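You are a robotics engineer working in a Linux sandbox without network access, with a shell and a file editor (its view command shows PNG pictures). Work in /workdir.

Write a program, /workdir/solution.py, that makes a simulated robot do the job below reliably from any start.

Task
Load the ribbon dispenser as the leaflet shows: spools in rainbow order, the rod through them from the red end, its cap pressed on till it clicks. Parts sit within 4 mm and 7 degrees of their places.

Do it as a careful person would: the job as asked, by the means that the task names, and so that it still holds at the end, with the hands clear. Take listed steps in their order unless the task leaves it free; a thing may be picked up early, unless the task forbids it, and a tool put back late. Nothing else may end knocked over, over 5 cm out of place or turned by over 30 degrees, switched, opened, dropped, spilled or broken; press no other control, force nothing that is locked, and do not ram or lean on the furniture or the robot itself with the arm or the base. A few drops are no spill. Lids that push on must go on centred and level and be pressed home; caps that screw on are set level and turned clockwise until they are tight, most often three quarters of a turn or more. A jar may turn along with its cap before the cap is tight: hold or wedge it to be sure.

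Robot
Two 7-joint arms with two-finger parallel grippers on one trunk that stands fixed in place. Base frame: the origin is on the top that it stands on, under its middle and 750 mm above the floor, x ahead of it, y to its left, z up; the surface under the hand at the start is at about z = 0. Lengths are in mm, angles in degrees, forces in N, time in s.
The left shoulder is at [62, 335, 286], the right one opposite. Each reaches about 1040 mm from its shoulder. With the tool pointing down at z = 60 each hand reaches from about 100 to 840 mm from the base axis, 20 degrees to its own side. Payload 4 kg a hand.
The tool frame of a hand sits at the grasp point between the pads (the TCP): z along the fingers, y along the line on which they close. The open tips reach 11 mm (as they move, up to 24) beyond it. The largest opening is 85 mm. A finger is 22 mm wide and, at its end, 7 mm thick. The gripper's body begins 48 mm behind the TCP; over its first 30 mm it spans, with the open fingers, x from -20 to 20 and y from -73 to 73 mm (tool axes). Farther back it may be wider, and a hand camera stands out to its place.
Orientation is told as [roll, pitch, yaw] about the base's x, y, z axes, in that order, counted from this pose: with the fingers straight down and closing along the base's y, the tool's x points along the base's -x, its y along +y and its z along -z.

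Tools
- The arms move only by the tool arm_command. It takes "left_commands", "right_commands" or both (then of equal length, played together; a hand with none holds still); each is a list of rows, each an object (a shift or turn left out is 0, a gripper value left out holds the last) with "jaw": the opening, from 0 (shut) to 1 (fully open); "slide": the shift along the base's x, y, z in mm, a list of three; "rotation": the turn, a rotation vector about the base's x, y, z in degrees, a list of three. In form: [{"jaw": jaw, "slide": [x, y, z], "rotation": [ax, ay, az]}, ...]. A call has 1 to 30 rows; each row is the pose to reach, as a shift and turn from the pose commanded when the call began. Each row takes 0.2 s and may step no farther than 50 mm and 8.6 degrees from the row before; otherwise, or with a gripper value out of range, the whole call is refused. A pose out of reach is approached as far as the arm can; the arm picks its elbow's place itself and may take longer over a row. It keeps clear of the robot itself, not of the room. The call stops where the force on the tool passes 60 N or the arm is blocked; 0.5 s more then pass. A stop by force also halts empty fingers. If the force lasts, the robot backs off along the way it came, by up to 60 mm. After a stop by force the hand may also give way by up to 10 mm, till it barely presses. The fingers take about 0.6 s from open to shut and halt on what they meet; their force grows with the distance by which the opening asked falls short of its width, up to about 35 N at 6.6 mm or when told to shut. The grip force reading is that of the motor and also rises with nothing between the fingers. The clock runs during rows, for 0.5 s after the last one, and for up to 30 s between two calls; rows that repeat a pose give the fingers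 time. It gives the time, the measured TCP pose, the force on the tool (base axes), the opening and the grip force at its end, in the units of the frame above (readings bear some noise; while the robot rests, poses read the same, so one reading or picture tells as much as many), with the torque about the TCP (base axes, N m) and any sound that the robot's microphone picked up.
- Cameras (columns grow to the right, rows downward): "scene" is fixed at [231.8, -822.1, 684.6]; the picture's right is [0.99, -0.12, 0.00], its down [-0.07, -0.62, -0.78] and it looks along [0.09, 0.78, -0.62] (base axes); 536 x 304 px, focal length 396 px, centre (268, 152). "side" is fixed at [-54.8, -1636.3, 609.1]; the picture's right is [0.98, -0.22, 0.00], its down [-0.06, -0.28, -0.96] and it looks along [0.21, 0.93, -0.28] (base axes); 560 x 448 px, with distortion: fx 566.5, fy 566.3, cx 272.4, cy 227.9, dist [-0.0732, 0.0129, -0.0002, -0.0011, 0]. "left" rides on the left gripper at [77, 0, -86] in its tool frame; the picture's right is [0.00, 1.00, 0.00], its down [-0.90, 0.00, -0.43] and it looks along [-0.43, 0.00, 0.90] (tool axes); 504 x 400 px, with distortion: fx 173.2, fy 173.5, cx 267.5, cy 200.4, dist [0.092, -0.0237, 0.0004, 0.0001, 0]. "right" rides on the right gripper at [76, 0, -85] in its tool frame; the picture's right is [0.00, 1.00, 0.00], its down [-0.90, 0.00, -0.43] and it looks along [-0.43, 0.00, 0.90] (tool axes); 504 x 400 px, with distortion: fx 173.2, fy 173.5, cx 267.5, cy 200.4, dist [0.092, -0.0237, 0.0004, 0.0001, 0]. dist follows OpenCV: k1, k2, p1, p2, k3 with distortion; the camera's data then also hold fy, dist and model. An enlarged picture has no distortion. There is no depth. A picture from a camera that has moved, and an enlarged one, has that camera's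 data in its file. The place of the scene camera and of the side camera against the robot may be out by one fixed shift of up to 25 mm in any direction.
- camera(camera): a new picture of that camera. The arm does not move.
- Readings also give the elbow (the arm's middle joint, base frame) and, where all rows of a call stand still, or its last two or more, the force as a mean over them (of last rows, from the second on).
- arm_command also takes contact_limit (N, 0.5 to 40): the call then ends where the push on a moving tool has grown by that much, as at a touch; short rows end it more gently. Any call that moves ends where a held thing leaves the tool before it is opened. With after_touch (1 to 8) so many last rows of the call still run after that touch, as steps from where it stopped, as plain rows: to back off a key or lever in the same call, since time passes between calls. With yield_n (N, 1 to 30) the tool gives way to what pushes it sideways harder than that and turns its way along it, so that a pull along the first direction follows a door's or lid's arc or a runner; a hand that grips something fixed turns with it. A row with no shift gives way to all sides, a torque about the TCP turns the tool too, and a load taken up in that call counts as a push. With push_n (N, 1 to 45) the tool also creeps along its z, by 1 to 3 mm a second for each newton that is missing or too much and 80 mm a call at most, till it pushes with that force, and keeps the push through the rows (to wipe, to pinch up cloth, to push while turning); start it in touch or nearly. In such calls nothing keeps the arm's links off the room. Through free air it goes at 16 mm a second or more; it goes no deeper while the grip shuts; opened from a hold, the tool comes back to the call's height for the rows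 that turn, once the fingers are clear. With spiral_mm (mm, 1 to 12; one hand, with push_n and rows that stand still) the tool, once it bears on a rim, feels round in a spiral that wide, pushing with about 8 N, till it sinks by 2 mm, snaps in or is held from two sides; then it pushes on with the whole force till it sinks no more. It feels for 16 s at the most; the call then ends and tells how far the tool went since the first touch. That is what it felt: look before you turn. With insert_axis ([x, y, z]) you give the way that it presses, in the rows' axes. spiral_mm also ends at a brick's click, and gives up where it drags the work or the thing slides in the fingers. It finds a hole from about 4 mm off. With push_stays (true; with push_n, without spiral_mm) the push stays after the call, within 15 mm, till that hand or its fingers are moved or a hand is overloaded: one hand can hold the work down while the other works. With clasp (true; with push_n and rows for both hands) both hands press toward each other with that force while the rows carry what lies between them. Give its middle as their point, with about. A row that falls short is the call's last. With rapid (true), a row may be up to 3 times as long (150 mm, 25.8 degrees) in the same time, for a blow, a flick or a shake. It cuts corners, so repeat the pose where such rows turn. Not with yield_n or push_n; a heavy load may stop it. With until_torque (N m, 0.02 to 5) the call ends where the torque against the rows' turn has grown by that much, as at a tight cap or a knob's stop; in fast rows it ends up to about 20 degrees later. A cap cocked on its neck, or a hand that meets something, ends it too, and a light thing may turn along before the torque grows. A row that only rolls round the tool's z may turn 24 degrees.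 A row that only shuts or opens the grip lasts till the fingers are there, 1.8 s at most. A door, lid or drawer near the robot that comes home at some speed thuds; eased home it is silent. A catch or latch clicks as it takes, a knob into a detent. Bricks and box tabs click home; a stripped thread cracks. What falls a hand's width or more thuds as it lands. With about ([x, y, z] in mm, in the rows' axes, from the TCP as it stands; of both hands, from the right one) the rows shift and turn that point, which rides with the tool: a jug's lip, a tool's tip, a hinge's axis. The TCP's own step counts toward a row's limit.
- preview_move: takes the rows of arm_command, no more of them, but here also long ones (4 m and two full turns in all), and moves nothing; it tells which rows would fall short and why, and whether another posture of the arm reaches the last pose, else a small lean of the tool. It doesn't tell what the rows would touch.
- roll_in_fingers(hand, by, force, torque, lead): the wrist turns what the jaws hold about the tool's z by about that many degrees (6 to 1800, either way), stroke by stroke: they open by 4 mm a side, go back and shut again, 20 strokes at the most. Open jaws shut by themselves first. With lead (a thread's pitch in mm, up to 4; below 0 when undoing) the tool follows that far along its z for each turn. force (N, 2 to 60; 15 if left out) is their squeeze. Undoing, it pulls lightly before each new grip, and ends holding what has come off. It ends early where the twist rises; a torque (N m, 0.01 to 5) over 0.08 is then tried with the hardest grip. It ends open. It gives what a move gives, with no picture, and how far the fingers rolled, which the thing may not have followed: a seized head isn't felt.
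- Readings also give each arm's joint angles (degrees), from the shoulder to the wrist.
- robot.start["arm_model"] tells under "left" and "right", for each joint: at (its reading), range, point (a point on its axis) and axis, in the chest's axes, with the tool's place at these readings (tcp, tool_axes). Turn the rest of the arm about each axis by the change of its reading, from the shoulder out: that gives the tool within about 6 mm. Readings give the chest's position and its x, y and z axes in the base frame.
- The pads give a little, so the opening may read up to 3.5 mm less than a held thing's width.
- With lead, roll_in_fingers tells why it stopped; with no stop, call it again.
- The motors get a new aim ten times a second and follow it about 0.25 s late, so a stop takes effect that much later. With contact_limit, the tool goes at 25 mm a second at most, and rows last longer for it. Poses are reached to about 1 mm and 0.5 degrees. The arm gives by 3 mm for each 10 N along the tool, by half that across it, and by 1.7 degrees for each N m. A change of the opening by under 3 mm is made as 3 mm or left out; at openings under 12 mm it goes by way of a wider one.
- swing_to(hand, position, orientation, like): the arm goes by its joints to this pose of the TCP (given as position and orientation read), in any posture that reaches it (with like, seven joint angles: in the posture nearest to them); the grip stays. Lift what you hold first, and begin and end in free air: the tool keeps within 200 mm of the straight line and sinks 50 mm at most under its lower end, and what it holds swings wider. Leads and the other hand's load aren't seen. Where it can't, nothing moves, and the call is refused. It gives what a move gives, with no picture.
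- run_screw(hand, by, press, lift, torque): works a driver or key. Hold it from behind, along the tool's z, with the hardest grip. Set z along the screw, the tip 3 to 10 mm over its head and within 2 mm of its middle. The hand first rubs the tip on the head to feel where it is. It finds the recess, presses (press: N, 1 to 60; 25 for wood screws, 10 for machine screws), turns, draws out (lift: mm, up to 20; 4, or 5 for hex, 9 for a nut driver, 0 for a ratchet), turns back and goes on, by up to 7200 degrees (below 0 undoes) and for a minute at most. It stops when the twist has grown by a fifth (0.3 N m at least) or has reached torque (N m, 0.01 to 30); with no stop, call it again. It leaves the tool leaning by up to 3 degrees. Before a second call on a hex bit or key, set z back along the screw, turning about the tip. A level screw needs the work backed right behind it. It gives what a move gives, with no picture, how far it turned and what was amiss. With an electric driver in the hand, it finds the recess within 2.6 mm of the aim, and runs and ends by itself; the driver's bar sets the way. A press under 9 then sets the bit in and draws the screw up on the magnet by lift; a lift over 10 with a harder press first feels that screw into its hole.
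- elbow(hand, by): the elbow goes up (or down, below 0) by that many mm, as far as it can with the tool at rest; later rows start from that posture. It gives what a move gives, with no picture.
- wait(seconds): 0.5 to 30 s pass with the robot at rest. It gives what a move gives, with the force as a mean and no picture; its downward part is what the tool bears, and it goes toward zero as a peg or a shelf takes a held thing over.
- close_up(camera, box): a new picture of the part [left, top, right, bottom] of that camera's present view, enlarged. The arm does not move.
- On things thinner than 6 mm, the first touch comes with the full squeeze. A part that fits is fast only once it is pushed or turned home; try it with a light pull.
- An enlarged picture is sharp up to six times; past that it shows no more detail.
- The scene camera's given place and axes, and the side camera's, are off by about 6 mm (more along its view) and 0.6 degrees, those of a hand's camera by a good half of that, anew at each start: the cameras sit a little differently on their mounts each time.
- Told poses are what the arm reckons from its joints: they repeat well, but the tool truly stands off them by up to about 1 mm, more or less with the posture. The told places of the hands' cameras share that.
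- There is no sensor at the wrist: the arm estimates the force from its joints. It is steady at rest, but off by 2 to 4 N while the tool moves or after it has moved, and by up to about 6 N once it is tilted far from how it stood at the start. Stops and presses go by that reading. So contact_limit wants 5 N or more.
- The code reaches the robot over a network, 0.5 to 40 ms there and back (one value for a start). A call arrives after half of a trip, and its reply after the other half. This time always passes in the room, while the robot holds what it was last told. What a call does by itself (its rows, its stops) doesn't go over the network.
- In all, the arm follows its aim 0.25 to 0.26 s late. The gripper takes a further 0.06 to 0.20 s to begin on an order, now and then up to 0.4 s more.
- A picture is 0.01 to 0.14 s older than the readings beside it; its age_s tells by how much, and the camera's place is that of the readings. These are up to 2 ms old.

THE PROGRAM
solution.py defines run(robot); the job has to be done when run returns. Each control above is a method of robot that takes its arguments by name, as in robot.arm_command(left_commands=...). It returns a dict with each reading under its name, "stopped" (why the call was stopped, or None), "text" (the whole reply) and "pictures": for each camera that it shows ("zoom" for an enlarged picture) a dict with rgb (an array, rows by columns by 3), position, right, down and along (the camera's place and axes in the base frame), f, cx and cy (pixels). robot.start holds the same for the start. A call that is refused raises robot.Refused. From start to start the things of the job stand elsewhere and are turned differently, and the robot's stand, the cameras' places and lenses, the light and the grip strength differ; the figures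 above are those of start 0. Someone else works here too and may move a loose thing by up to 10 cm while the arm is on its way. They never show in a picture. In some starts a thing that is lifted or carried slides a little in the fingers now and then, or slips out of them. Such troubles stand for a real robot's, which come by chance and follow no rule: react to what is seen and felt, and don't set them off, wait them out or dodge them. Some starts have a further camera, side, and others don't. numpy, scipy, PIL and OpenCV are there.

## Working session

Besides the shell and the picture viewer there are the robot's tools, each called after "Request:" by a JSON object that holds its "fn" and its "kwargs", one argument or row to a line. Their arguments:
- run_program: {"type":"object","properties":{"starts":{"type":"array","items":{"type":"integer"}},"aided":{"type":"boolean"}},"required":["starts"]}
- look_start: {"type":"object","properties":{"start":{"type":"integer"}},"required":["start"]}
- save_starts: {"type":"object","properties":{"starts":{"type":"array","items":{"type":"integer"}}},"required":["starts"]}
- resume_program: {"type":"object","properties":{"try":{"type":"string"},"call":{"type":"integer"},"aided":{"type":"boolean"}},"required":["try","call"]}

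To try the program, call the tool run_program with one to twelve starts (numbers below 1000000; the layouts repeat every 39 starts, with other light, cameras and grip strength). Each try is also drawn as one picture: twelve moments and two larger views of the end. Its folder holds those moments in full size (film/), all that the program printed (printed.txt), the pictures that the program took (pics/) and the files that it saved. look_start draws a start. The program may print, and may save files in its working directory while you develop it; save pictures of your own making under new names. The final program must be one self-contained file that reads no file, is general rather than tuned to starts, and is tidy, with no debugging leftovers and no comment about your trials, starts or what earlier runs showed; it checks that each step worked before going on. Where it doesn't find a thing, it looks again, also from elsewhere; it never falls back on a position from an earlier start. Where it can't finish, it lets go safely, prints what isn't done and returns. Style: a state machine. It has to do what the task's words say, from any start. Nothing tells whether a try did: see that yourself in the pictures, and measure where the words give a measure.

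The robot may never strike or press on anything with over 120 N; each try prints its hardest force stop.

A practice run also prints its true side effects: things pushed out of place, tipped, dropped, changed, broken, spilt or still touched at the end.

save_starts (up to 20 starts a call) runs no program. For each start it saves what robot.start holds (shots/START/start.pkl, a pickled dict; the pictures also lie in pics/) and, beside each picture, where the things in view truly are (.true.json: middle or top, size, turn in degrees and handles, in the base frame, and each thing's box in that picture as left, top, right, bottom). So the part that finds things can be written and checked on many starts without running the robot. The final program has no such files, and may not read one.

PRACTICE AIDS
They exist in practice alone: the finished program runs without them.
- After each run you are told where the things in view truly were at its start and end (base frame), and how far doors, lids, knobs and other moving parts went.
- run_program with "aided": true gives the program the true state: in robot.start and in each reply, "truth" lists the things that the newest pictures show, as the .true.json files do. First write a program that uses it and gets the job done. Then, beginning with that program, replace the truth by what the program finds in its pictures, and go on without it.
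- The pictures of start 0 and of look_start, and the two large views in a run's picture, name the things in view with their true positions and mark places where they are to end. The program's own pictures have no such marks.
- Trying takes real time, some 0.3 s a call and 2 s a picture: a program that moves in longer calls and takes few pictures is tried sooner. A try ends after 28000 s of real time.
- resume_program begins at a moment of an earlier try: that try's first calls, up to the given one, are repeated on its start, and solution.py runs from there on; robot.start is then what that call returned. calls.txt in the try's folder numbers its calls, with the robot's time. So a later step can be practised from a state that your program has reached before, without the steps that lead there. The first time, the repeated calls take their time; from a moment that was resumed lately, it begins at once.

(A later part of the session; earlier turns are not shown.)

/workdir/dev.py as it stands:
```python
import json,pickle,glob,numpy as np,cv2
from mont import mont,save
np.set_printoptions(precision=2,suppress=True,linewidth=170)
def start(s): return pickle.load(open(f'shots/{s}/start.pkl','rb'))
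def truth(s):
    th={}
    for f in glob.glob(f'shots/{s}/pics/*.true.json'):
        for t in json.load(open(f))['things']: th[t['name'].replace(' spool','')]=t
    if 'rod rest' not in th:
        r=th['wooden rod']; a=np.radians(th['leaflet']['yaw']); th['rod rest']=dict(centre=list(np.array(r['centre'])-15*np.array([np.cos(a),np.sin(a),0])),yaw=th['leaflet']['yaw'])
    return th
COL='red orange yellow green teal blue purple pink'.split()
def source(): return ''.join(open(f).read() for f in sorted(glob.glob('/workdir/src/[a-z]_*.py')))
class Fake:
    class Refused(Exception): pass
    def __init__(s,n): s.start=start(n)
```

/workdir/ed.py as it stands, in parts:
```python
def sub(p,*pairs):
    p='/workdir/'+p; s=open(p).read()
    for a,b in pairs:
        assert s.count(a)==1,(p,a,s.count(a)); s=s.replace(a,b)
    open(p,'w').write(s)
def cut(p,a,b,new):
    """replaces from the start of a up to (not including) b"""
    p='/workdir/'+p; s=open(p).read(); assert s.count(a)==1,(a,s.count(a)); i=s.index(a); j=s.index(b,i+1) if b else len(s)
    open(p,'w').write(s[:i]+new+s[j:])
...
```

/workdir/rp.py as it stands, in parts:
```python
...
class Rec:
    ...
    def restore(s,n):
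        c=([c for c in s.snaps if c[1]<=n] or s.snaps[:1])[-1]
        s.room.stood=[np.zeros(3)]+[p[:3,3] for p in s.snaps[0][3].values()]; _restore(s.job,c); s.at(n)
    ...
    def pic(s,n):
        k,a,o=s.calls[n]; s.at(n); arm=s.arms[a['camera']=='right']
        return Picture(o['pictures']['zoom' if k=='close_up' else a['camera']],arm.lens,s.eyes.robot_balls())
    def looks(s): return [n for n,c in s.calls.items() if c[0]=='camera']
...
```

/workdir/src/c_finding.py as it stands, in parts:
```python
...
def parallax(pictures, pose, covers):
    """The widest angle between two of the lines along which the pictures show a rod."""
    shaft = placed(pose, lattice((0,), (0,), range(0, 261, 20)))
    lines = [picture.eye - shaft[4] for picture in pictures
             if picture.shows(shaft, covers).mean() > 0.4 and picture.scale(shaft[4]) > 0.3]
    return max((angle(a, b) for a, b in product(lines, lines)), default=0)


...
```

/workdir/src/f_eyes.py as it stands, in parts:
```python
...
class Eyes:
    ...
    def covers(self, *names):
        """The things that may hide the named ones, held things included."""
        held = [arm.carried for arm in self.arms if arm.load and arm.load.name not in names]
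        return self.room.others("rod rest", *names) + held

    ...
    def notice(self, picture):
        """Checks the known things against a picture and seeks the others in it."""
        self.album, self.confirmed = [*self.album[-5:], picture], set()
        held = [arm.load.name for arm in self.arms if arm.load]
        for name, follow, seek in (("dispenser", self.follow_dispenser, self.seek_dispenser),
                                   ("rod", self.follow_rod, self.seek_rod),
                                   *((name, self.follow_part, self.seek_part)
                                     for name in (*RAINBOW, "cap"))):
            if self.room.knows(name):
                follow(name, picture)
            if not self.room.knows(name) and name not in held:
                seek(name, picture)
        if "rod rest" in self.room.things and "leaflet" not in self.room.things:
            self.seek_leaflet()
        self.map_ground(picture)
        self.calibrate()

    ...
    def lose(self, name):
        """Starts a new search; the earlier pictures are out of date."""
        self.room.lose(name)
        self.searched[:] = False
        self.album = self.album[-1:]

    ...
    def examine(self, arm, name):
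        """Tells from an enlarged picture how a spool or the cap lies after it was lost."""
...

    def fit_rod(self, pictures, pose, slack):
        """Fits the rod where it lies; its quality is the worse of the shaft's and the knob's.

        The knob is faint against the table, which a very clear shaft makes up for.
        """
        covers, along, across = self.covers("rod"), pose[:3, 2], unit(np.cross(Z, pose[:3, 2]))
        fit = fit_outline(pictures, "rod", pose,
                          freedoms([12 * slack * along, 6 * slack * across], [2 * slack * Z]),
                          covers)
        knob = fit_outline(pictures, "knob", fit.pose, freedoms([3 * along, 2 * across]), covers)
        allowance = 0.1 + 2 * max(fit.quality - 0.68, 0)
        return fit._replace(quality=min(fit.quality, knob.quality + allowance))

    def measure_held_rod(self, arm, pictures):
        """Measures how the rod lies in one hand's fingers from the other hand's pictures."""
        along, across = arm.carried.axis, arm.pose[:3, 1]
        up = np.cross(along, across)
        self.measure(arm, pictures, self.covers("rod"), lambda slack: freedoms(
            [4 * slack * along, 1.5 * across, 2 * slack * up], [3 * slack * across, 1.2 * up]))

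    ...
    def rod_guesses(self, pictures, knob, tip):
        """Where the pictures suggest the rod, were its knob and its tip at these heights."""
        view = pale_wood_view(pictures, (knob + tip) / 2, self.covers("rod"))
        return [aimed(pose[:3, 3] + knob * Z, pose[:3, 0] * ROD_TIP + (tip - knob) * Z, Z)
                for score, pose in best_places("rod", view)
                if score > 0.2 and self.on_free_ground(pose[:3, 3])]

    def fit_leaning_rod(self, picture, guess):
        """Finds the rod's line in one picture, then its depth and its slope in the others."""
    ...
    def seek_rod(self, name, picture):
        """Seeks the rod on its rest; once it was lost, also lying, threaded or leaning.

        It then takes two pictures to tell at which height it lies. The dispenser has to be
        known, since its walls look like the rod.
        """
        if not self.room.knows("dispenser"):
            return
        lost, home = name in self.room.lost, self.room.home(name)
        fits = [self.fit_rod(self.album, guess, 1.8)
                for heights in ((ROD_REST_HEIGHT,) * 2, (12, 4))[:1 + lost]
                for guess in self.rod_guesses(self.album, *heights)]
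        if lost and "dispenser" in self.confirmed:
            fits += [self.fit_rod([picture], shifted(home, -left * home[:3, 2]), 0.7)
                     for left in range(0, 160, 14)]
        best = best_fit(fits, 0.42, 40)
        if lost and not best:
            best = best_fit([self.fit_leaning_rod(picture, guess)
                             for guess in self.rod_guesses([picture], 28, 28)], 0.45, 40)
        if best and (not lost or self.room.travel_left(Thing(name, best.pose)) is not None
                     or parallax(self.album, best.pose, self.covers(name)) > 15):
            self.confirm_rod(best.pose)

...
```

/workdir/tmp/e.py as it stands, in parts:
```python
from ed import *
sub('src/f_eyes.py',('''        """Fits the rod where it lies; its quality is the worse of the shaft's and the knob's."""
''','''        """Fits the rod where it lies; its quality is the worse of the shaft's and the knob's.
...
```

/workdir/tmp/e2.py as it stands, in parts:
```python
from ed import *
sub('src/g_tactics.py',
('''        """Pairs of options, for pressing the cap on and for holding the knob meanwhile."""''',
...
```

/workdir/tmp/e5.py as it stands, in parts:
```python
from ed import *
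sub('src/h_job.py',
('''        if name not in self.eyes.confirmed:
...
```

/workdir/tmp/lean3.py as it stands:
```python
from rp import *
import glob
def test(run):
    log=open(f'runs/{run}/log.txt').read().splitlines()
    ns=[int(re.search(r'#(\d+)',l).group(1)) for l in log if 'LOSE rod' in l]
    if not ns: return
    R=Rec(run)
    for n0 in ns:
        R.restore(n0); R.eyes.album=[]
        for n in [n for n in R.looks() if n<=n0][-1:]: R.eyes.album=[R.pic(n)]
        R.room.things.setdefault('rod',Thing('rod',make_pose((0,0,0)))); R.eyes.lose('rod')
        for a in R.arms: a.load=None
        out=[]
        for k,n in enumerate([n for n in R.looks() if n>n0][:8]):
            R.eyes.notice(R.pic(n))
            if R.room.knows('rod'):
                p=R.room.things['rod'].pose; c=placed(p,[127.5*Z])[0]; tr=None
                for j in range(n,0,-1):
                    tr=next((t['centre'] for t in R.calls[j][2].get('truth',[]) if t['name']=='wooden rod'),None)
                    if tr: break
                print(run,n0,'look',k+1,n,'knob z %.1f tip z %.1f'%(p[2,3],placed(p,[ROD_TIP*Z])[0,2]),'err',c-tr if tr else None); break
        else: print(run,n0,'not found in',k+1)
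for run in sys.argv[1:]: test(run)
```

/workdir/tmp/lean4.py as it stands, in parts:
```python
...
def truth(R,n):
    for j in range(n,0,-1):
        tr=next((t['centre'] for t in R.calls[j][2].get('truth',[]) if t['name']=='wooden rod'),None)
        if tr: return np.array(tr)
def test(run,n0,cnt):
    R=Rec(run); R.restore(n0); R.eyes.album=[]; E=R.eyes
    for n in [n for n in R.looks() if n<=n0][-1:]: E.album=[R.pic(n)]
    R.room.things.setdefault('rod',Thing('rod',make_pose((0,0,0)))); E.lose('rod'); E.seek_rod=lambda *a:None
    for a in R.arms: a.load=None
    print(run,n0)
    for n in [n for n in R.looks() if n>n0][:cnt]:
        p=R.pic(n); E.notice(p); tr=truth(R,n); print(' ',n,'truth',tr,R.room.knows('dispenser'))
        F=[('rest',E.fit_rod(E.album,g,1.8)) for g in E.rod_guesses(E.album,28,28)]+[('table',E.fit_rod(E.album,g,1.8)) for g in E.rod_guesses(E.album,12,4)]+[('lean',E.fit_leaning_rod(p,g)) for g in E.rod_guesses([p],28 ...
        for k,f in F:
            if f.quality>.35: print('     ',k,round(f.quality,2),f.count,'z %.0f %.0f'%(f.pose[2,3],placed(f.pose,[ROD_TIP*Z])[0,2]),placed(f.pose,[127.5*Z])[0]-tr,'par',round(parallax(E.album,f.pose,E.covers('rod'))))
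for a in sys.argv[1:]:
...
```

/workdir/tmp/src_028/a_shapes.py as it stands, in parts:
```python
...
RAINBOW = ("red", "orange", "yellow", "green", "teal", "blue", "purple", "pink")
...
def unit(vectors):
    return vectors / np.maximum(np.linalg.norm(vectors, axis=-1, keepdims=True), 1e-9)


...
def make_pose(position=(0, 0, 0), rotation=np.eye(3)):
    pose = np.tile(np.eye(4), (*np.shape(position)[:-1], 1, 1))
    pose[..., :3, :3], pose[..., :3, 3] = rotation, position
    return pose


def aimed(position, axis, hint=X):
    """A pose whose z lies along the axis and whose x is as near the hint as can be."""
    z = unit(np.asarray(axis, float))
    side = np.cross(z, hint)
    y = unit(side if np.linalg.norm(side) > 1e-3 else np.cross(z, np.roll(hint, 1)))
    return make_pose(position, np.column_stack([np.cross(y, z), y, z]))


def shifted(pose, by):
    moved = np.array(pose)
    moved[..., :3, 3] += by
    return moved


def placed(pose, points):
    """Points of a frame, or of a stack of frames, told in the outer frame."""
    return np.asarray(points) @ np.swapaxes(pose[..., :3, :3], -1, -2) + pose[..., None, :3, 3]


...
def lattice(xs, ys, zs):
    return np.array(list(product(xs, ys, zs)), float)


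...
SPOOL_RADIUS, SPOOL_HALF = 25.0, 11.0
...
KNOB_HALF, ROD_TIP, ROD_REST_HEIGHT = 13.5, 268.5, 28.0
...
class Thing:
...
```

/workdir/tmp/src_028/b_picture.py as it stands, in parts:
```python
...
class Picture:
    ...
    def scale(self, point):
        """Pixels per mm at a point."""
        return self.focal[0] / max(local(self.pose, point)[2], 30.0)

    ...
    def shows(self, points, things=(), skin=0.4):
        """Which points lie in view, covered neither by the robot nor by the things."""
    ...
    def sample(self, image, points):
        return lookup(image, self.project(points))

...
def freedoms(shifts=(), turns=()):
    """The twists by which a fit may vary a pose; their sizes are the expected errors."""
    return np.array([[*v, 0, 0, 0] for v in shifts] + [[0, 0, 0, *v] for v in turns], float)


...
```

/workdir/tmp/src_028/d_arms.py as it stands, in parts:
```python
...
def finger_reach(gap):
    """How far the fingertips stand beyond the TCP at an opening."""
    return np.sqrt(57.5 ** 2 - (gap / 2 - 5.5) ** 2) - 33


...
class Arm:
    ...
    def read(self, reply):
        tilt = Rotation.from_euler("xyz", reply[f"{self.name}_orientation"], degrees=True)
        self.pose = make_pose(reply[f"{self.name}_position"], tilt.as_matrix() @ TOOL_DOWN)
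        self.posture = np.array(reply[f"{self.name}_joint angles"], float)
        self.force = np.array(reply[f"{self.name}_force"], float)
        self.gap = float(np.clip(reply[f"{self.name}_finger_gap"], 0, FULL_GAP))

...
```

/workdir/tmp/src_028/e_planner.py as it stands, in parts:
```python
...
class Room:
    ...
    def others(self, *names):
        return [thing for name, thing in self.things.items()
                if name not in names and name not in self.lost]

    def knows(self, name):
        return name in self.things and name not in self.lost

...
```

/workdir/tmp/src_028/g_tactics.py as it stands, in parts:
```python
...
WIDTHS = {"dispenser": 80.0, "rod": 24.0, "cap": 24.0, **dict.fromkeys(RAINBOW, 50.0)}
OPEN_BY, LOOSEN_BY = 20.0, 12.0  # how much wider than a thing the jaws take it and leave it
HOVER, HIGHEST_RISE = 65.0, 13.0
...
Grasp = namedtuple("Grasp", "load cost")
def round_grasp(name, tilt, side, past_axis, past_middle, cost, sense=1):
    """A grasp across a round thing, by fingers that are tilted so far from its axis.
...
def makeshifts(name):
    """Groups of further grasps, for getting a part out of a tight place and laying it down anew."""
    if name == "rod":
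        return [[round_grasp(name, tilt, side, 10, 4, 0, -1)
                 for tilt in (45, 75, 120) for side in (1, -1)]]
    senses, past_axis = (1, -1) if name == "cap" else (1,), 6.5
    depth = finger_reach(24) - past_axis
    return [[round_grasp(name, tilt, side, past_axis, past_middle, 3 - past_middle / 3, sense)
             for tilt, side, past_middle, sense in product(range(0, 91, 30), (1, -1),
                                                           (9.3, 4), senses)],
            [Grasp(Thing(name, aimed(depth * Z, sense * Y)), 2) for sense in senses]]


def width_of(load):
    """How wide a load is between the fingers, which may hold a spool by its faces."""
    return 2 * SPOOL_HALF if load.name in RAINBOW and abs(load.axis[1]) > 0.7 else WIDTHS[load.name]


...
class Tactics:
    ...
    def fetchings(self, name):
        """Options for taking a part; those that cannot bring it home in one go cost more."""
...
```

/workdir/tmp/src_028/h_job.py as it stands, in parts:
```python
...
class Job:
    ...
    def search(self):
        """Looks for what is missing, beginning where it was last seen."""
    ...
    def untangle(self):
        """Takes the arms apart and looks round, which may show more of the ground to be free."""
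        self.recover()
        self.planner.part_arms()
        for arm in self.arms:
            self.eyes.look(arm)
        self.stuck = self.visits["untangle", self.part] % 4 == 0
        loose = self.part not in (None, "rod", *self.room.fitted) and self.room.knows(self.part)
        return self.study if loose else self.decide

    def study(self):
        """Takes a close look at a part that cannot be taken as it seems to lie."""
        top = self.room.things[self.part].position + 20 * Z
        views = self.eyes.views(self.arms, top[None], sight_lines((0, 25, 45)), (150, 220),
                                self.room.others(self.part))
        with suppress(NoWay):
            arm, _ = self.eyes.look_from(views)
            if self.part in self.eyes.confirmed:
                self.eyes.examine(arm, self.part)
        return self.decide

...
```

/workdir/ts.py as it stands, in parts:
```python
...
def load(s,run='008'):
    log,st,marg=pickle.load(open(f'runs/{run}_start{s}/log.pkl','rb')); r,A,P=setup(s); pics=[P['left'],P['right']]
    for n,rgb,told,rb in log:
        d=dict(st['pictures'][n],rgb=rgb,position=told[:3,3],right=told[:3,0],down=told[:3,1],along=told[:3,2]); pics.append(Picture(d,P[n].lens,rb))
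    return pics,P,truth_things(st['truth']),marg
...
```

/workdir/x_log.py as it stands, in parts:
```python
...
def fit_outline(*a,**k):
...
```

View /workdir/tmp/v.png

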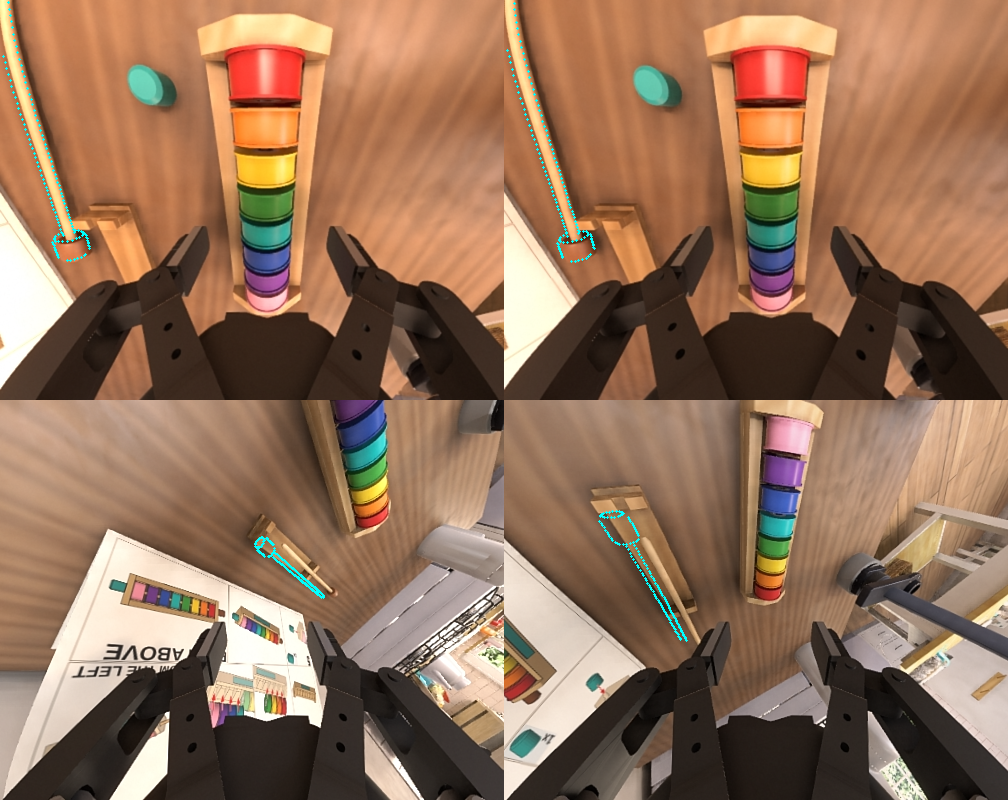

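```bash
cd /workdir && cat > tmp/e1.py <<'E'
from ed import *
sub('src/f_eyes.py',('''        covers, along, across = self.covers("rod"), pose[:3, 2], unit(np.cross(Z, pose[:3, 2]))
        fit = fit_outline(pictures, "rod", pose,
''','''        covers, along, across = self.covers("rod"), pose[:3, 2], unit(np.cross(Z, pose[:3, 2]))
        if pose[2, 3] < ROD_REST_HEIGHT - 8:
            covers += [thing for thing in self.room.others() if thing.name == "rod rest"]
        fit = fit_outline(pictures, "rod", pose,
'''))
sub('src/g_tactics.py',('''        return [[round_grasp(name, tilt, side, 10, 4, 0, -1)
                 for tilt in (45, 75, 120) for side in (1, -1)]]
''','''        shaft = [make_pose((finger_reach(SHAFT_WIDTH) - 5) * Z, aimed(0 * Z, side * X).round()[:3, :3])
                 for side in (1, -1)]
        return [[round_grasp(name, tilt, side, 10, 4, 0, -1)
                 for tilt in (45, 75, 120) for side in (1, -1)],
                [Grasp(Thing(name, shifted(pose, -along * pose[:3, 2])), along / 30)
                 for pose in shaft for along in (60, 100, 140)]]
'''),('''    return 2 * SPOOL_HALF if load.name in RAINBOW and abs(load.axis[1]) > 0.7 else WIDTHS[load.name]
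''','''    if load.name == "rod" and np.linalg.norm(load.position) > 45:
        return SHAFT_WIDTH
    return 2 * SPOOL_HALF if load.name in RAINBOW and abs(load.axis[1]) > 0.7 else WIDTHS[load.name]
'''),('''"""How wide a load is between the fingers, which may hold a spool by its faces."""''','''"""How wide a load is between the fingers, which may hold a spool's faces or the shaft."""'''),
('''OPEN_BY, LOOSEN_BY =''','''SHAFT_WIDTH = 8.0
OPEN_BY, LOOSEN_BY ='''))
sub('src/g_tactics.py',('''        shaft = [make_pose((finger_reach(SHAFT_WIDTH) - 5) * Z, aimed(0 * Z, side * X).round()[:3, :3])
                 for side in (1, -1)]
''','''        depth = finger_reach(SHAFT_WIDTH) - 4.5
'''),('''                [Grasp(Thing(name, shifted(pose, -along * pose[:3, 2])), along / 30)
                 for pose in shaft for along in (60, 100, 140)]]
''','''                [Grasp(Thing(name, aimed(depth * Z - along * axis, axis, Y)), along / 30)
                 for axis in (X, -X) for along in (60, 100, 140)]]
'''))
sub('src/h_job.py',('''self.part not in (None, "rod", *self.room.fitted)''','''self.part not in (None, *self.room.fitted)'''),
('''            if self.part in self.eyes.confirmed:
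                self.eyes.examine(arm, self.part)''','''            if self.part in self.eyes.confirmed - {"rod"}:
                self.eyes.examine(arm, self.part)'''))
E
./py tmp/e1.py; ./build.sh devtools.py x_log.py; sed -n 150,389p src/e_planner.py | head -130; grep -n "def finger_reach" -A32 src/d_arms.py
```

```text
2709 solution.py
    for a, b in zip(keys, keys[1:]):
        shift = b[:, :3, 3] - a[:, :3, 3]
        rotation = Rotation.from_matrix(b[:, :3, :3] @ a[:, :3, :3].swapaxes(1, 2))
        twist = rotation.as_rotvec(degrees=True)
        count = int(np.linalg.norm(np.hstack([shift, 3 * twist]), axis=1).max() / spacing) + 1
        stops += [make_pose(a[:, :3, 3] + shift * share, turn(twist * share) @ a[:, :3, :3])
                  for share in (np.arange(count) + 1) / count]
    return np.stack(stops, axis=1)


class Planner:
    """Chooses postures for routes, and leads the arms there without touching anything."""
    BERTHS = 22.0, 9.0  # how far a path keeps from things: by choice, and at the least

    def __init__(self, room, arms):
        self.room, self.arms, self.rng = room, arms, np.random.default_rng(0)
        self.trodden = {arm: arm.posture[None] for arm in arms}  # postures on the latest paths

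    @staticmethod
    def robot_around(arm, other_balls=None):
        """The balls of the robot that an arm has to keep clear of."""
        parts = MAST, arm.other.chain.column, arm.other.claim, other_balls
        return np.vstack([part for part in parts if part is not None])

    def options(self, arm, routes, filling, things, other_balls=None):
        """The routes that a hand of this filling can go, each in its best postures, best first."""
        if not routes:
            return []
        around = self.robot_around(arm, other_balls)
        hands = placed_balls(stops_along(routes, 14), filling)
        gaps = self.room.gaps(hands.reshape(len(routes), -1, 4), things,
                              np.vstack([around, arm.chain.column]))
        costs = ([route.cost for route in routes] + 3 * np.exp(-gaps[:, 1:3] / 30).sum(axis=1)
                 + 4 * np.exp(-gaps[:, 3:].clip(-9) / 6).sum(axis=1))
        free = np.flatnonzero(gaps.min(axis=1) > 0.3)
        if not len(free):
            return []
        stops = stops_along([routes[i] for i in free], 60)
        index, swivel, postures = arm.chain.solve(stops[:, 0])
        strain, first = np.zeros(len(index)), None
        for k in range(stops.shape[1]):
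            if not len(index):
                return []
            postures, fine = arm.chain.follow(postures, stops[index, k])
            first = postures if first is None else first
            leeway = arm.chain.leeway(postures)
            links = arm.chain.link_balls(arm.chain.forward(postures)[1])
            gaps = self.room.gaps(links, things, around).clip(-9)
            straight = np.abs(postures[:, 1::2])
            behind_mast = ((links[..., 0] < 0) & (np.abs(links[..., 1]) < 40)).any(axis=1)
            strain = np.maximum(strain, 4 * np.exp(-leeway.clip(0) / 10).sum(axis=1)
                                + 3 * np.exp(-straight / 12).sum(axis=1) + 30 * behind_mast
                                + 3 * np.exp(-gaps[:, :3] / 30).sum(axis=1))
            fine &= (leeway.min(axis=1) > 7) & (gaps.min(axis=1) > 5) & (straight[:, 1] > 15)
            index, swivel, postures, first, strain = (
                part[fine] for part in (index, swivel, postures, first, strain))
        total = costs[free[index]] + strain + (swivel / 45) ** 2
        return [Option(total[i], arm, routes[free[index[i]]], first[i], postures[i])
                for i in np.argsort(total + travel(arm.posture, first))[:40]]

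    def hazard(self, arm, tools):
        """How badly an arm's load might fall from these poses: from high up, or off the table."""
        if not arm.load:
            return np.zeros(len(tools))
        places = placed(tools @ arm.load.pose, arm.load.shape.corners).mean(axis=1)
        return (self.room.overhang(places) - 40).clip(0) + 0.3 * (places[:, 2] - 220).clip(0)

    def errands(self, arm, routes, other_balls=None):
        """Options for an arm just as it is, with whatever it holds."""
        if arm.load and routes:
            hazards = self.hazard(arm, np.array([route.poses[-1] for route in routes]))
            routes = [route._replace(cost=route.cost + 8 + hazard / 6)
                      for route, hazard in zip(routes, hazards)]
        return self.options(arm, routes, arm.filling(), self.room.others(), other_balls)

    def gaps(self, arm, postures, around):
        """The gaps of a whole arm in each posture, the last one to the arm itself."""
        body = arm.body(postures)
        upper, hand = body[:, :5], body[:, 14:]
        apart = np.linalg.norm(upper[:, :, None, :3] - hand[:, None, :, :3], axis=3)
        own = (apart - hand[:, None, :, 3] - LINK_RADIUS).min(axis=(1, 2))
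        own = np.minimum(own, ball_gaps(body[:, 7:], arm.chain.column))
        return np.column_stack([self.room.gaps(body, self.room.others(), around), own])

    @staticmethod
    def between(start, end):
        return np.linspace(start, end, int(np.abs(end - start).max() / 2.5) + 3)

    def waypoints(self, arm, ends):
        """Postures that a path may lead through: above either end, strewn between, or trodden."""
        poses = arm.chain.forward(ends)[0]
        points, raised = [], ends
        for rise in range(50, 251, 50):
            raised, fine = arm.chain.follow(raised, shifted(poses, rise * Z))
            points.append(raised[fine])
        anchors = np.vstack([ends, *points])
        picks = anchors[self.rng.integers(len(anchors), size=(2, 240))]
        share = self.rng.uniform(size=(240, 7))
        noise = self.rng.normal(size=(240, 7)) * self.rng.uniform(3, 40, (240, 1))
        strewn = picks[0] * share + picks[1] * (1 - share) + noise
        points = np.vstack([*points, strewn, self.trodden[arm]])
        return points[(arm.chain.leeway(points).min(axis=1) > 9) & (points[:, 3] > 20)]

    def path(self, arm, goal, around):
        """Postures that lead to the goal by straight lines of the joints, or None."""
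        paths = (self.path_with(berth, arm, goal, around) for berth in self.BERTHS)
        return next((path for path in paths if path is not None), None)

    def path_with(self, berth, arm, goal, around):
        """The shortest way over the waypoints; only the lines that it would use are checked."""
        ends = np.array([arm.posture, goal])
        end_gaps, end_tools = self.gaps(arm, ends, around), arm.chain.forward(ends)[0]
        end_hazard = self.hazard(arm, end_tools).max()

        def tolls(postures):
            """Infinite where the arm is too near to something, and nearer than at the ends."""
            tools = arm.chain.forward(postures)[0]
            away = cdist(tools[:, :3, 3], end_tools[:, :3, 3])
            needed = (end_gaps - 4 + 0.12 * away[..., None]).min(axis=1).clip(None, berth)
            free = np.all(self.gaps(arm, postures, around) >= needed, axis=1)
            return np.where(free, (self.hazard(arm, tools) - end_hazard).clip(0), np.inf)

        if end_gaps[1, 2] < 0:
            return None
        if tolls(self.between(*ends)).max() < 25:
            return ends
        points = np.vstack([ends, self.waypoints(arm, ends)])
        point_tolls = np.append([0, 0], tolls(points[2:]))
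        points, point_tolls = points[point_tolls < np.inf], point_tolls[point_tolls < np.inf]
        extra = point_tolls + 0.1 * (arm.chain.forward(points)[0][:, 2, 3] - 250).clip(0)
11:def finger_reach(gap):
12-    """How far the fingertips stand beyond the TCP at an opening."""
13-    return np.sqrt(57.5 ** 2 - (gap / 2 - 5.5) ** 2) - 33
14-
15-
16-@lru_cache(maxsize=None)
17-def hand_balls(gap):
18-    """Balls that fill the fingers, the gripper, its camera and the wrist, in the tool frame."""
19-    half, tip = gap / 2, finger_reach(gap)
20-    knuckle = np.array([0, half + 8, tip - 43])
21-    finger = np.vstack([
22-        balls(lattice((-8, 0, 8), (half + 3.3,), tip - np.array([3, 10, 18, 27])), 3.6),
23-        balls(lattice((-2, 2), (half + 7,), tip - np.array([12, 21, 30])), 6.5),
24-        balls(np.linspace((0, half + 22, tip - 48), (0, 45 + half / 3, -78), 3), 15),
25-        balls(lattice((-9, 9), (0,), (0,)) + knuckle, 10), balls((0, 30, -75), 21)])
26-    body = np.vstack([balls(lattice((0,), (-10, 10), (-70,)), 23), balls((0, 0, -105), 39),
27-                      balls(lattice((0,), (0,), range(-135, -320, -35)), 46),
28-                      balls(lattice((83,), (-8, 8), (-99,)), 23), balls((55, 0, -115), 18),
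29-                      balls(lattice((58,), (-25, 0, 25), (-154,)), 29),
30-                      balls(lattice((-38,), (0,), (-92, -112)), 20)])
31-    return np.vstack([finger, finger * (1, -1, 1, 1), body])
32-
33-
34-def placed_balls(pose, filling):
35-    centres = placed(pose, filling[:, :3])
36-    return np.concatenate([centres, np.broadcast_to(filling[:, 3:], (*centres.shape[:-1], 1))], -1)
37-
38-
39-def ball_gaps(sets, others):
40-    """For each set of balls, the gap to the nearest of the other balls."""
41-    flat = sets.reshape(-1, 4)
42-    gaps = [(cdist(batch[:, :3], others[:, :3]) - others[:, 3]).min(axis=1) - batch[:, 3]
43-            for batch in np.array_split(flat, len(flat) * len(others) // 100_000 + 1)]
```

```bash
cd /workdir && cat > tmp/p340.py <<'E'
from rp import *
R=Rec('030_start340'); R.restore(184)
for n in R.looks():
    if n==184: R.eyes.lose('rod'); R.eyes.album=[R.pic(k) for k in R.looks() if k<184][-1:]; R.eyes.notice(R.pic(n))
R.restore(186)
print(R.room.things['rod'].position)
T=R.job.tactics
for o in T.fetchings('rod')[:6]: print(o.arm.name,round(o.cost,1),o.route.load.position,o.route.poses[1][:3,3],width_of(o.route.load))
E
./py tmp/p340.py; echo 030_start333 030_start340 030_start341 030_start342 030_start343 030_start346 029_start334 029_start335 020_start65 020_start61| xargs -n 1 -P 2 ./py tmp/lean3.py 2>&1 | cut -c1-150 | sort | uniq | head -50
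```

```text
[488.2 -19.1  11.8]
left 51.6 [-100.    0.   20.] [ 503.8 -118.4   28.8] 8.0
left 51.8 [-100.    0.   20.] [ 503.8 -118.4   28.8] 8.0
right 51.7 [100.   0.  20.] [ 503.8 -118.4   28.8] 8.0
left 51.8 [-100.    0.   20.] [ 503.8 -118.4   28.8] 8.0
right 51.8 [100.   0.  20.] [ 503.8 -118.4   28.8] 8.0
right 51.8 [100.   0.  20.] [ 503.8 -118.4   28.8] 8.0
020_start61 247 look 2 254 knob z 11.3 tip z 3.3 err [-1.5  3.7 -0.5]
020_start61 254 look 1 258 knob z 12.0 tip z 4.0 err [-0.4  1.9  0.2]
020_start65 295 look 6 310 knob z 12.7 tip z 4.7 err [  0.8  -0.9 -19.1]
029_start334 269 look 6 288 knob z 13.6 tip z 46.3 err [ 0.3 -0.7  0.1]
029_start334 333 look 1 339 knob z 14.3 tip z 48.1 err [-0.   1.4  1.4]
029_start335 235 not found in 8
030_start333 203 look 4 214 knob z 11.9 tip z 3.9 err [0.3 0.1 0.1]
030_start333 229 look 4 244 knob z 12.2 tip z 4.2 err [0.4 1.  0.4]
030_start333 256 look 2 261 knob z 11.7 tip z 3.7 err [-0.8 -0.5 -0.1]
030_start340 181 look 1 184 knob z 11.8 tip z 3.8 err [-0.1  2.  -0. ]
030_start341 222 look 4 233 knob z 13.9 tip z 70.8 err [-0.5  0.8  0.9]
030_start341 243 look 5 263 knob z 11.3 tip z 3.3 err [ 0.  -0.  -0.5]
030_start341 274 look 6 295 knob z 11.7 tip z 3.7 err [ 0.4 -1.4 -4.1]
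030_start342 183 look 2 188 knob z 12.6 tip z 5.8 err [-0.7 -0.3  1.4]
030_start342 198 look 6 217 knob z 12.0 tip z 4.0 err [-0.8  0.2  0.2]
030_start342 230 look 3 243 knob z 12.0 tip z 4.0 err [-0.4 -0.7  0.2]
030_start343 191 look 4 203 knob z 28.0 tip z 28.0 err [-87.2 -95.7  20. ]
030_start343 210 look 3 217 knob z 11.8 tip z 3.8 err [-0.4  0.2  0. ]
030_start343 227 look 4 238 knob z 11.9 tip z 3.9 err [0.5 0.6 0.1]
030_start346 226 look 1 229 knob z 11.9 tip z 3.9 err [ 34.3 -26.6   0.1]
030_start346 242 look 6 257 knob z 11.3 tip z 3.3 err [ 13.  -38.  -19.5]
```

```bash
cd /workdir && cat > tmp/lean5.py <<'E'
# all candidates of lost-rod searches, with features and the truth
from rp import *
def truth(R,n):
    for j in range(n,0,-1):
        tr=next((t['centre'] for t in R.calls[j][2].get('truth',[]) if t['name']=='wooden rod'),None)
        if tr: return np.array(tr)
def paleness(p,pts):
    t=p.sample(p.tones,pts); return 0.6*t[...,2]-6*(t[...,0]+t[...,1])
def feats(E,pose):
    cov=E.covers('rod'); shaft=placed(pose,lattice((0,),(0,),range(22,260,6))); num=np.zeros(len(shaft)); den=num.copy(); kn=kd=0
    for p in E.album:
        seen=p.shows(shaft,cov); w=np.array([p.scale(q) for q in shaft]); w=seen*(w>.35)*w**2
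        side=unit(np.cross(shaft-p.eye,pose[:3,2]))*9
        c=paleness(p,shaft)-np.minimum(paleness(p,shaft+side),paleness(p,shaft-side))
        num+=w*(c>0.15); den+=w
        if p.shows(pose[None,:3,3],cov)[0] and w[:6].sum()>0:
            k=placed(pose,lattice((0,),(0,),(-6,0,6))); kn+=w[:6].sum()*(np.median(paleness(p,shaft[:8]))-np.median(paleness(p,k))); kd+=w[:6].sum()
    seg=[round(num[s].sum()/den[s].sum(),1) if den[s].sum()>0 else -1 for s in np.array_split(np.arange(len(shaft)),5)]
    return seg,round(kn/kd,2) if kd else None
def test(run):
    log=open(f'runs/{run}/log.txt').read().splitlines()
    ns=sorted({int(re.search(r'#(\d+)',l).group(1)) for l in log if 'LOSE rod' in l}); R=Rec(run); E=R.eyes; E.seek_rod=lambda *a:None
    for n0 in ns:
        n1=min([int(re.search(r'#(\d+)',l).group(1)) for l in log if ' look ' in l and 'lost []' in l and int(re.search(r'#(\d+)',l).group(1))>n0]+[10**6])
        R.restore(n0); E.album=[R.pic(n) for n in R.looks() if n<=n0][-1:]
        R.room.things.setdefault('rod',Thing('rod',make_pose((0,0,0)))); E.lose('rod')
        for a in R.arms: a.load=None
        for n in [n for n in R.looks() if n0<n<=n1][:8]:
            p=R.pic(n); E.notice(p); tr=truth(R,n)
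            if not R.room.knows('dispenser'): continue
            F=[('rest',E.fit_rod(E.album,g,1.8)) for g in E.rod_guesses(E.album,28,28)]+[('table',E.fit_rod(E.album,g,1.8)) for g in E.rod_guesses(E.album,12,4)]+[('lean',E.fit_leaning_rod(p,g)) for g in E.rod_guesses([p],28,28)]
            for k,f in F:
                if f.quality>.33:
                    e=placed(f.pose,[127.5*Z])[0]-tr; q=fit_outline(E.album,'rod',f.pose,freedoms([.1*X]),E.covers('rod'),search=False).quality
                    print('OK ' if np.abs(e).max()<5 else 'BAD',run[4:],n,k,'q %.2f shaft %.2f'%(f.quality,q),'z %.0f %.0f'%(f.pose[2,3],placed(f.pose,[ROD_TIP*Z])[0,2]),e.round(),'par',round(parallax(E.album,f.pose,E.covers('rod'))),*[str(x).replace('np.float64','').replace('(','').replace(')','') for x in feats(E,f.pose)])
for run in sys.argv[1:]: test(run)
E
echo 030_start333 030_start340 030_start341 030_start342 030_start343 030_start346 029_start330 029_start331 029_start332 029_start333 029_start334 029_start335 020_start65 020_start61| xargs -n 1 -P 2 ./py tmp/lean5.py > tmp/o1 2>&1; grep -c OK tmp/o1; grep -c BAD tmp/o1; grep BAD tmp/o1 | awk '$6>0.39' | cut -c1-130; echo; grep OK tmp/o1 | awk 'NR%3==0' | cut -c1-130
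```

```text
87
66
BAD start340 184 lean q 0.44 shaft 0.49 z 56 -2 [-0. -5. 20.] par 76 [0.6, 0.7, 0.8, 0.8, 0.0] 1.41
BAD start333 258 lean q 0.44 shaft 0.73 z 33 3 [-0.  0. 11.] par 0 [1.0, 1.0, 1.0, 1.0, 1.0] 1.13
BAD start333 261 table q 0.40 shaft 0.82 z 12 4 [ 8. 23.  0.] par 57 [1.0, 1.0, 1.0, 1.0, 1.0] None
BAD start341 295 table q 0.43 shaft 0.72 z 12 4 [ 14. -24.  -4.] par 63 [1.0, 1.0, 1.0, 1.0, 1.0] 0.13
BAD start342 202 rest q 0.46 shaft 0.84 z 28 28 [ 127. -176.   20.] par 0 [-1, -1, 1.0, 1.0, 1.0] None
BAD start342 202 lean q 0.47 shaft 0.47 z 12 16 [-0. -0.  6.] par 44 [1.0, 1.0, 0.7, 0.1, 0.3] 0.98
BAD start343 238 lean q 0.54 shaft 0.53 z 14 41 [ 10. -88.  19.] par 64 [1.0, 1.0, 0.8, 0.6, 0.2] None
BAD start346 229 table q 0.42 shaft 0.44 z 12 4 [ 34. -27.   0.] par 56 [0.5, 0.5, 0.4, 0.8, 0.5] 1.08
BAD start346 229 lean q 0.57 shaft 0.91 z 28 28 [-92. -83.  20.] par 0 [-1, -1, -1, -1, -1] None
BAD start346 257 table q 0.44 shaft 0.41 z 11 3 [ 13. -38. -20.] par 84 [0.6, 0.2, 0.9, 0.7, 0.8] -0.02
BAD start331 302 rest q 0.49 shaft 0.56 z 28 28 [ 119. -155.   20.] par 0 [0.5, 0.7, 1.0, 1.0, 1.0] 1.12
BAD start331 302 table q 0.40 shaft 0.55 z 12 4 [ 116. -170.    0.] par 0 [0.3, 0.6, 1.0, 1.0, 1.0] 1.12
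BAD start331 309 rest q 0.52 shaft 0.52 z 28 28 [-23. -31.  20.] par 78 [0.5, 0.5, 0.3, 0.3, 0.2] None
BAD start331 309 lean q 0.65 shaft 0.65 z 12 21 [-28. -26.   8.] par 74 [0.9, 1.0, 1.0, 1.0, 1.0] None
BAD start330 247 rest q 0.43 shaft 0.42 z 28 28 [-268. -124.   20.] par 0 [-1, -1, 1.0, 1.0, 0.9] None
BAD start330 247 lean q 0.42 shaft 0.50 z 67 10 [-248. -121.   32.] par 0 [0.9, 0.6, 0.8, 0.8, -1] -0.18
BAD start332 277 rest q 0.51 shaft 0.89 z 28 28 [-25.  -1.  20.] par 0 [-1, 1.0, 1.0, 1.0, 1.0] None
BAD start332 277 rest q 0.60 shaft 0.76 z 28 28 [-2. 13. 20.] par 0 [1.0, 1.0, 1.0, 1.0, -1] 1.56
BAD start332 277 table q 0.52 shaft 0.89 z 12 4 [-28. -17.   1.] par 0 [-1, 1.0, 1.0, 1.0, 1.0] None
BAD start332 277 lean q 0.54 shaft 0.90 z 32 3 [-31. -11.  10.] par 0 [-1, 1.0, 1.0, 1.0, 1.0] None
BAD start332 277 lean q 0.81 shaft 0.81 z 31 4 [ 5.  9. 10.] par 0 [1.0, 1.0, 1.0, 1.0, 1.0] 1.59
BAD start333 233 table q 0.63 shaft 0.67 z 11 3 [ 21. -53. -40.] par 0 [0.4, 1.0, 1.0, 1.0, 1.0] None
BAD start334 342 table q 0.42 shaft 0.52 z 12 4 [ -6.   3. -21.] par 44 [0.7, 0.7, 0.8, 0.8, 0.7] 1.18
BAD start334 345 table q 0.48 shaft 0.51 z 12 4 [ -6.   3. -21.] par 44 [0.7, 0.7, 0.8, 0.9, 0.7] 1.21
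BAD start65 303 table q 0.40 shaft 0.48 z 13 5 [  2.   0. -19.] par 78 [0.5, 0.6, 0.7, 0.6, 0.5] 0.35
BAD start65 306 table q 0.40 shaft 0.48 z 13 5 [  2.   0. -19.] par 78 [0.5, 0.6, 0.7, 0.6, 0.5] 0.35
BAD start65 310 table q 0.43 shaft 0.50 z 13 5 [  1.  -1. -19.] par 78 [1.0, 0.7, 0.6, 0.5, 0.8] 0.64
BAD start335 260 rest q 0.43 shaft 0.71 z 28 28 [-0.  2. -6.] par 0 [1.0, 1.0, 1.0, 1.0, 1.0] 0.45
BAD start61 250 rest q 0.40 shaft 0.61 z 28 28 [-60. -86.  20.] par 58 [0.8, 1.0, 1.0, 0.9, 1.0] 1.16
BAD start61 250 table q 0.41 shaft 0.51 z 12 4 [-58. -93.   1.] par 55 [0.7, 0.7, 0.5, 0.7, 1.0] 1.19
BAD start61 250 table q 0.53 shaft 0.54 z 12 4 [ -45. -143.    1.] par 43 [1.0, 1.0, 0.4, 0.7, 0.6] None

OK  start333 209 table q 0.41 shaft 0.72 z 12 4 [1. 2. 0.] par 53 [1.0, 1.0, 1.0, 1.0, 1.0] 1.17
OK  start333 214 table q 0.55 shaft 0.75 z 12 4 [0. 0. 0.] par 55 [1.0, 1.0, 1.0, 1.0, 1.0] 1.26
OK  start333 237 lean q 0.38 shaft 0.61 z 12 4 [1. 1. 0.] par 89 [0.6, 0.7, 0.7, 0.8, 0.9] 0.58
OK  start333 241 lean q 0.37 shaft 0.65 z 13 4 [0. 1. 1.] par 92 [0.6, 0.7, 0.8, 0.9, 0.9] 0.57
OK  start333 258 lean q 0.48 shaft 0.70 z 12 9 [-1. -0.  3.] par 0 [1.0, 1.0, 1.0, 1.0, 1.0] 1.15
OK  start341 233 lean q 0.49 shaft 0.65 z 14 71 [-1.  1.  1.] par 93 [0.8, 0.7, 0.6, 0.8, 1.0] 0.72
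OK  start341 255 lean q 0.37 shaft 0.58 z 13 5 [ 1. -1.  1.] par 74 [0.6, 0.5, 0.2, 0.3, 0.4] 0.55
OK  start341 263 table q 0.44 shaft 0.60 z 11 3 [ 0. -0. -1.] par 73 [0.7, 0.5, 0.2, 0.3, 0.4] 0.69
OK  start341 286 table q 0.37 shaft 0.66 z 12 4 [ 1. -2. -4.] par 52 [0.7, 1.0, 1.0, 1.0, 1.0] 0.54
OK  start342 188 lean q 0.47 shaft 0.63 z 13 5 [-1. -0.  1.] par 54 [1.0, 0.7, 0.4, 0.4, 0.4] 1.19
OK  start342 204 lean q 0.37 shaft 0.62 z 14 4 [-1. -0.  1.] par 46 [1.0, 1.0, 0.7, 0.2, 0.4] 0.91
OK  start342 217 lean q 0.63 shaft 0.82 z 13 6 [-1.  0.  1.] par 56 [1.0, 1.0, 1.0, 1.0, 1.0] 0.89
OK  start342 243 lean q 0.46 shaft 0.71 z 13 4 [-0. -1.  1.] par 45 [0.8, 1.0, 1.0, 1.0, 1.0] 0.84
OK  start343 198 lean q 0.45 shaft 0.64 z 13 6 [-0. -0.  1.] par 67 [0.7, 0.6, 0.4, 0.4, 1.0] 0.6
OK  start343 217 table q 0.43 shaft 0.67 z 12 4 [-0.  0.  0.] par 69 [1.0, 1.0, 0.6, 0.6, 0.6] 1.08
OK  start343 236 table q 0.41 shaft 0.68 z 12 4 [0. 1. 0.] par 56 [0.7, 1.0, 1.0, 1.0, 1.0] 0.13
OK  start346 254 lean q 0.38 shaft 0.60 z 15 47 [ 0. -2.  3.] par 103 [0.4, 0.8, 0.8, 1.0, 0.6] 0.51
OK  start331 307 lean q 0.86 shaft 0.86 z 15 6 [0. 1. 2.] par 47 [1.0, 1.0, 1.0, 1.0, 1.0] 0.92
OK  start331 309 lean q 0.77 shaft 0.83 z 14 8 [-1. -0.  3.] par 70 [1.0, 1.0, 1.0, 1.0, 1.0] 1.06
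OK  start330 240 lean q 0.43 shaft 0.58 z 12 7 [1. 1. 2.] par 70 [1.0, 0.9, 0.5, 0.6, 0.6] 1.25
OK  start330 250 lean q 0.62 shaft 0.75 z 12 5 [1. 1. 1.] par 88 [1.0, 1.0, 1.0, 1.0, 1.0] 1.17
OK  start332 277 lean q 0.83 shaft 0.83 z 17 4 [2. 2. 3.] par 0 [1.0, 1.0, 1.0, 1.0, 1.0] 1.58
OK  start332 285 table q 0.69 shaft 0.80 z 12 4 [1. 1. 0.] par 71 [1.0, 1.0, 1.0, 1.0, 1.0] 1.28
OK  start333 233 lean q 0.41 shaft 0.70 z 39 66 [ 1. -2.  5.] par 0 [1.0, 1.0, 1.0, 0.3, 0.9] 0.98
OK  start334 283 lean q 0.37 shaft 0.61 z 13 46 [ 0. -1.  0.] par 58 [0.8, 0.8, 0.7, 0.8, 1.0] 0.57
OK  start334 339 lean q 0.70 shaft 0.80 z 14 48 [-0.  1.  1.] par 46 [1.0, 1.0, 1.0, 1.0, 1.0] 1.26
OK  start65 299 lean q 0.40 shaft 0.61 z 17 48 [-1.  1.  4.] par 68 [0.4, 0.7, 0.9, 1.0, -1] 0.34
OK  start65 303 lean q 0.42 shaft 0.66 z 15 46 [-1.  1.  2.] par 81 [0.5, 0.8, 0.9, 0.9, 1.0] 0.38
OK  start61 258 lean q 0.61 shaft 0.74 z 16 4 [-1.  1.  2.] par 64 [1.0, 1.0, 1.0, 1.0, 1.0] 1.28
```

```bash
cd /workdir && cat > tmp/e1.py <<'E'
from ed import *
cut('src/f_eyes.py','    def fit_rod(self, pictures, pose, slack):','    def measure_held_rod(','''    def fit_rod(self, pictures, pose, slack):
        """Fits the rod where it lies; its quality is the worse of the shaft's and the knob's.

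        The knob is faint against the table, which a very clear shaft makes up for. Down on
        the table the shaft has to be clearer, since the empty rest has edges like its own.
        """
        covers, along, across = self.covers("rod"), pose[:3, 2], unit(np.cross(Z, pose[:3, 2]))
        down = pose[2, 3] < ROD_REST_HEIGHT - 8
        covers += [thing for thing in self.room.others() if down and thing.name == "rod rest"]
        fit = fit_outline(pictures, "rod", pose,
                          freedoms([12 * slack * along, 6 * slack * across], [2 * slack * Z]),
                          covers)
        knob = fit_outline(pictures, "knob", fit.pose, freedoms([3 * along, 2 * across]), covers)
        allowance = 0.1 + 2 * max(fit.quality - 0.68, 0) + 0.05 * down
        return fit._replace(quality=min(fit.quality - 0.14 * down, knob.quality + allowance))

''')
sub('src/f_eyes.py',('''self.rod_guesses([picture], 28, 28)], 0.45, 40)''','''self.rod_guesses([picture], 28, 28)], 0.42, 40)'''))
E
./py tmp/e1.py; ./build.sh devtools.py x_log.py; echo 011_start23 015_start13 015_start4 018_start34 018_start35 030_start333 030_start340 030_start341 030_start342 030_start343 030_start346 029_start330 029_start331 029_start332 029_start333 029_start334 029_start335 020_start65 020_start61| xargs -n 1 -P 2 ./py tmp/lean3.py 2>&1 | cut -c1-150 | sort | uniq | head -50
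```

```text
2710 solution.py
011_start23 221 look 2 227 knob z 39.4 tip z 39.4 err [-1.4  0.3  0.4]
015_start13 55 look 3 74 knob z 28.0 tip z 28.0 err [-0.4  1.8  0. ]
015_start13 63 look 3 81 knob z 28.0 tip z 28.0 err [-0.8  1.7  0. ]
015_start4 105 look 1 114 knob z 28.0 tip z 28.0 err [-0.8  0.8  0. ]
015_start4 114 look 3 131 knob z 28.0 tip z 28.0 err [-0.8  0.8  0. ]
018_start34 134 look 7 158 knob z 28.0 tip z 28.0 err [-0.4  0.6  0. ]
018_start35 9 look 1 11 knob z 28.0 tip z 28.0 err [0.1 0.3 0. ]
020_start61 247 look 2 254 knob z 11.3 tip z 3.3 err [-1.5  3.7 -0.5]
020_start61 254 look 1 258 knob z 12.0 tip z 4.0 err [-0.4  1.9  0.2]
020_start65 295 look 2 299 knob z 14.7 tip z 46.4 err [0.3 0.8 1.7]
029_start330 236 look 2 240 knob z 12.2 tip z 7.3 err [1.1 1.4 1.9]
029_start331 300 look 2 305 knob z 15.0 tip z 6.6 err [0.3 0.6 3. ]
029_start331 305 look 1 307 knob z 12.0 tip z 4.0 err [-0.   0.2  0.2]
029_start332 275 look 2 280 knob z 12.1 tip z 4.1 err [0.5 1.  0.3]
029_start332 280 look 1 283 knob z 12.1 tip z 4.1 err [0.9 1.  0.3]
029_start333 229 look 2 239 knob z 17.0 tip z 85.9 err [ 0.8 -1.8  2.7]
029_start334 269 look 4 283 knob z 13.4 tip z 46.5 err [ 0.4 -0.7  0.1]
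029_start334 333 look 1 339 knob z 14.3 tip z 48.1 err [-0.   1.4  1.4]
029_start335 235 look 4 245 knob z 34.5 tip z 34.9 err [ 0.7 -0.1  0.7]
030_start333 203 look 2 209 knob z 12.0 tip z 4.0 err [0.9 1.5 0.2]
030_start333 229 look 2 237 knob z 12.2 tip z 4.2 err [0.7 1.2 0.4]
030_start333 256 look 2 261 knob z 11.7 tip z 3.7 err [-0.8 -0.5 -0.1]
030_start340 181 look 1 184 knob z 56.0 tip z -2.3 err [-0.  -4.7 20.3]
030_start341 222 look 2 227 knob z 13.9 tip z 68.9 err [ 1.  -0.9  0. ]
030_start341 243 look 3 255 knob z 12.6 tip z 5.3 err [ 0.7 -0.8  1.1]
030_start341 274 look 2 278 knob z 11.7 tip z 3.7 err [ 0.9 -2.3 -4.1]
030_start342 183 look 2 188 knob z 12.7 tip z 5.4 err [-0.6 -0.4  1.3]
030_start342 198 look 2 204 knob z 12.6 tip z 3.8 err [-1.   0.2  0.4]
030_start342 230 look 3 243 knob z 12.0 tip z 4.0 err [-0.4 -0.7  0.2]
030_start343 191 look 3 198 knob z 12.7 tip z 5.5 err [-0.4 -0.3  1.3]
030_start343 210 look 2 215 knob z 14.5 tip z 5.5 err [0.5 0.4 2.2]
030_start343 227 look 2 232 knob z 12.3 tip z 4.5 err [0.5 0.7 0.6]
030_start346 226 look 6 249 knob z 11.6 tip z 3.6 err [-18.5 -84.8 -19.2]
030_start346 242 look 5 254 knob z 14.6 tip z 47.1 err [ 0.4 -2.3  3. ]
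```

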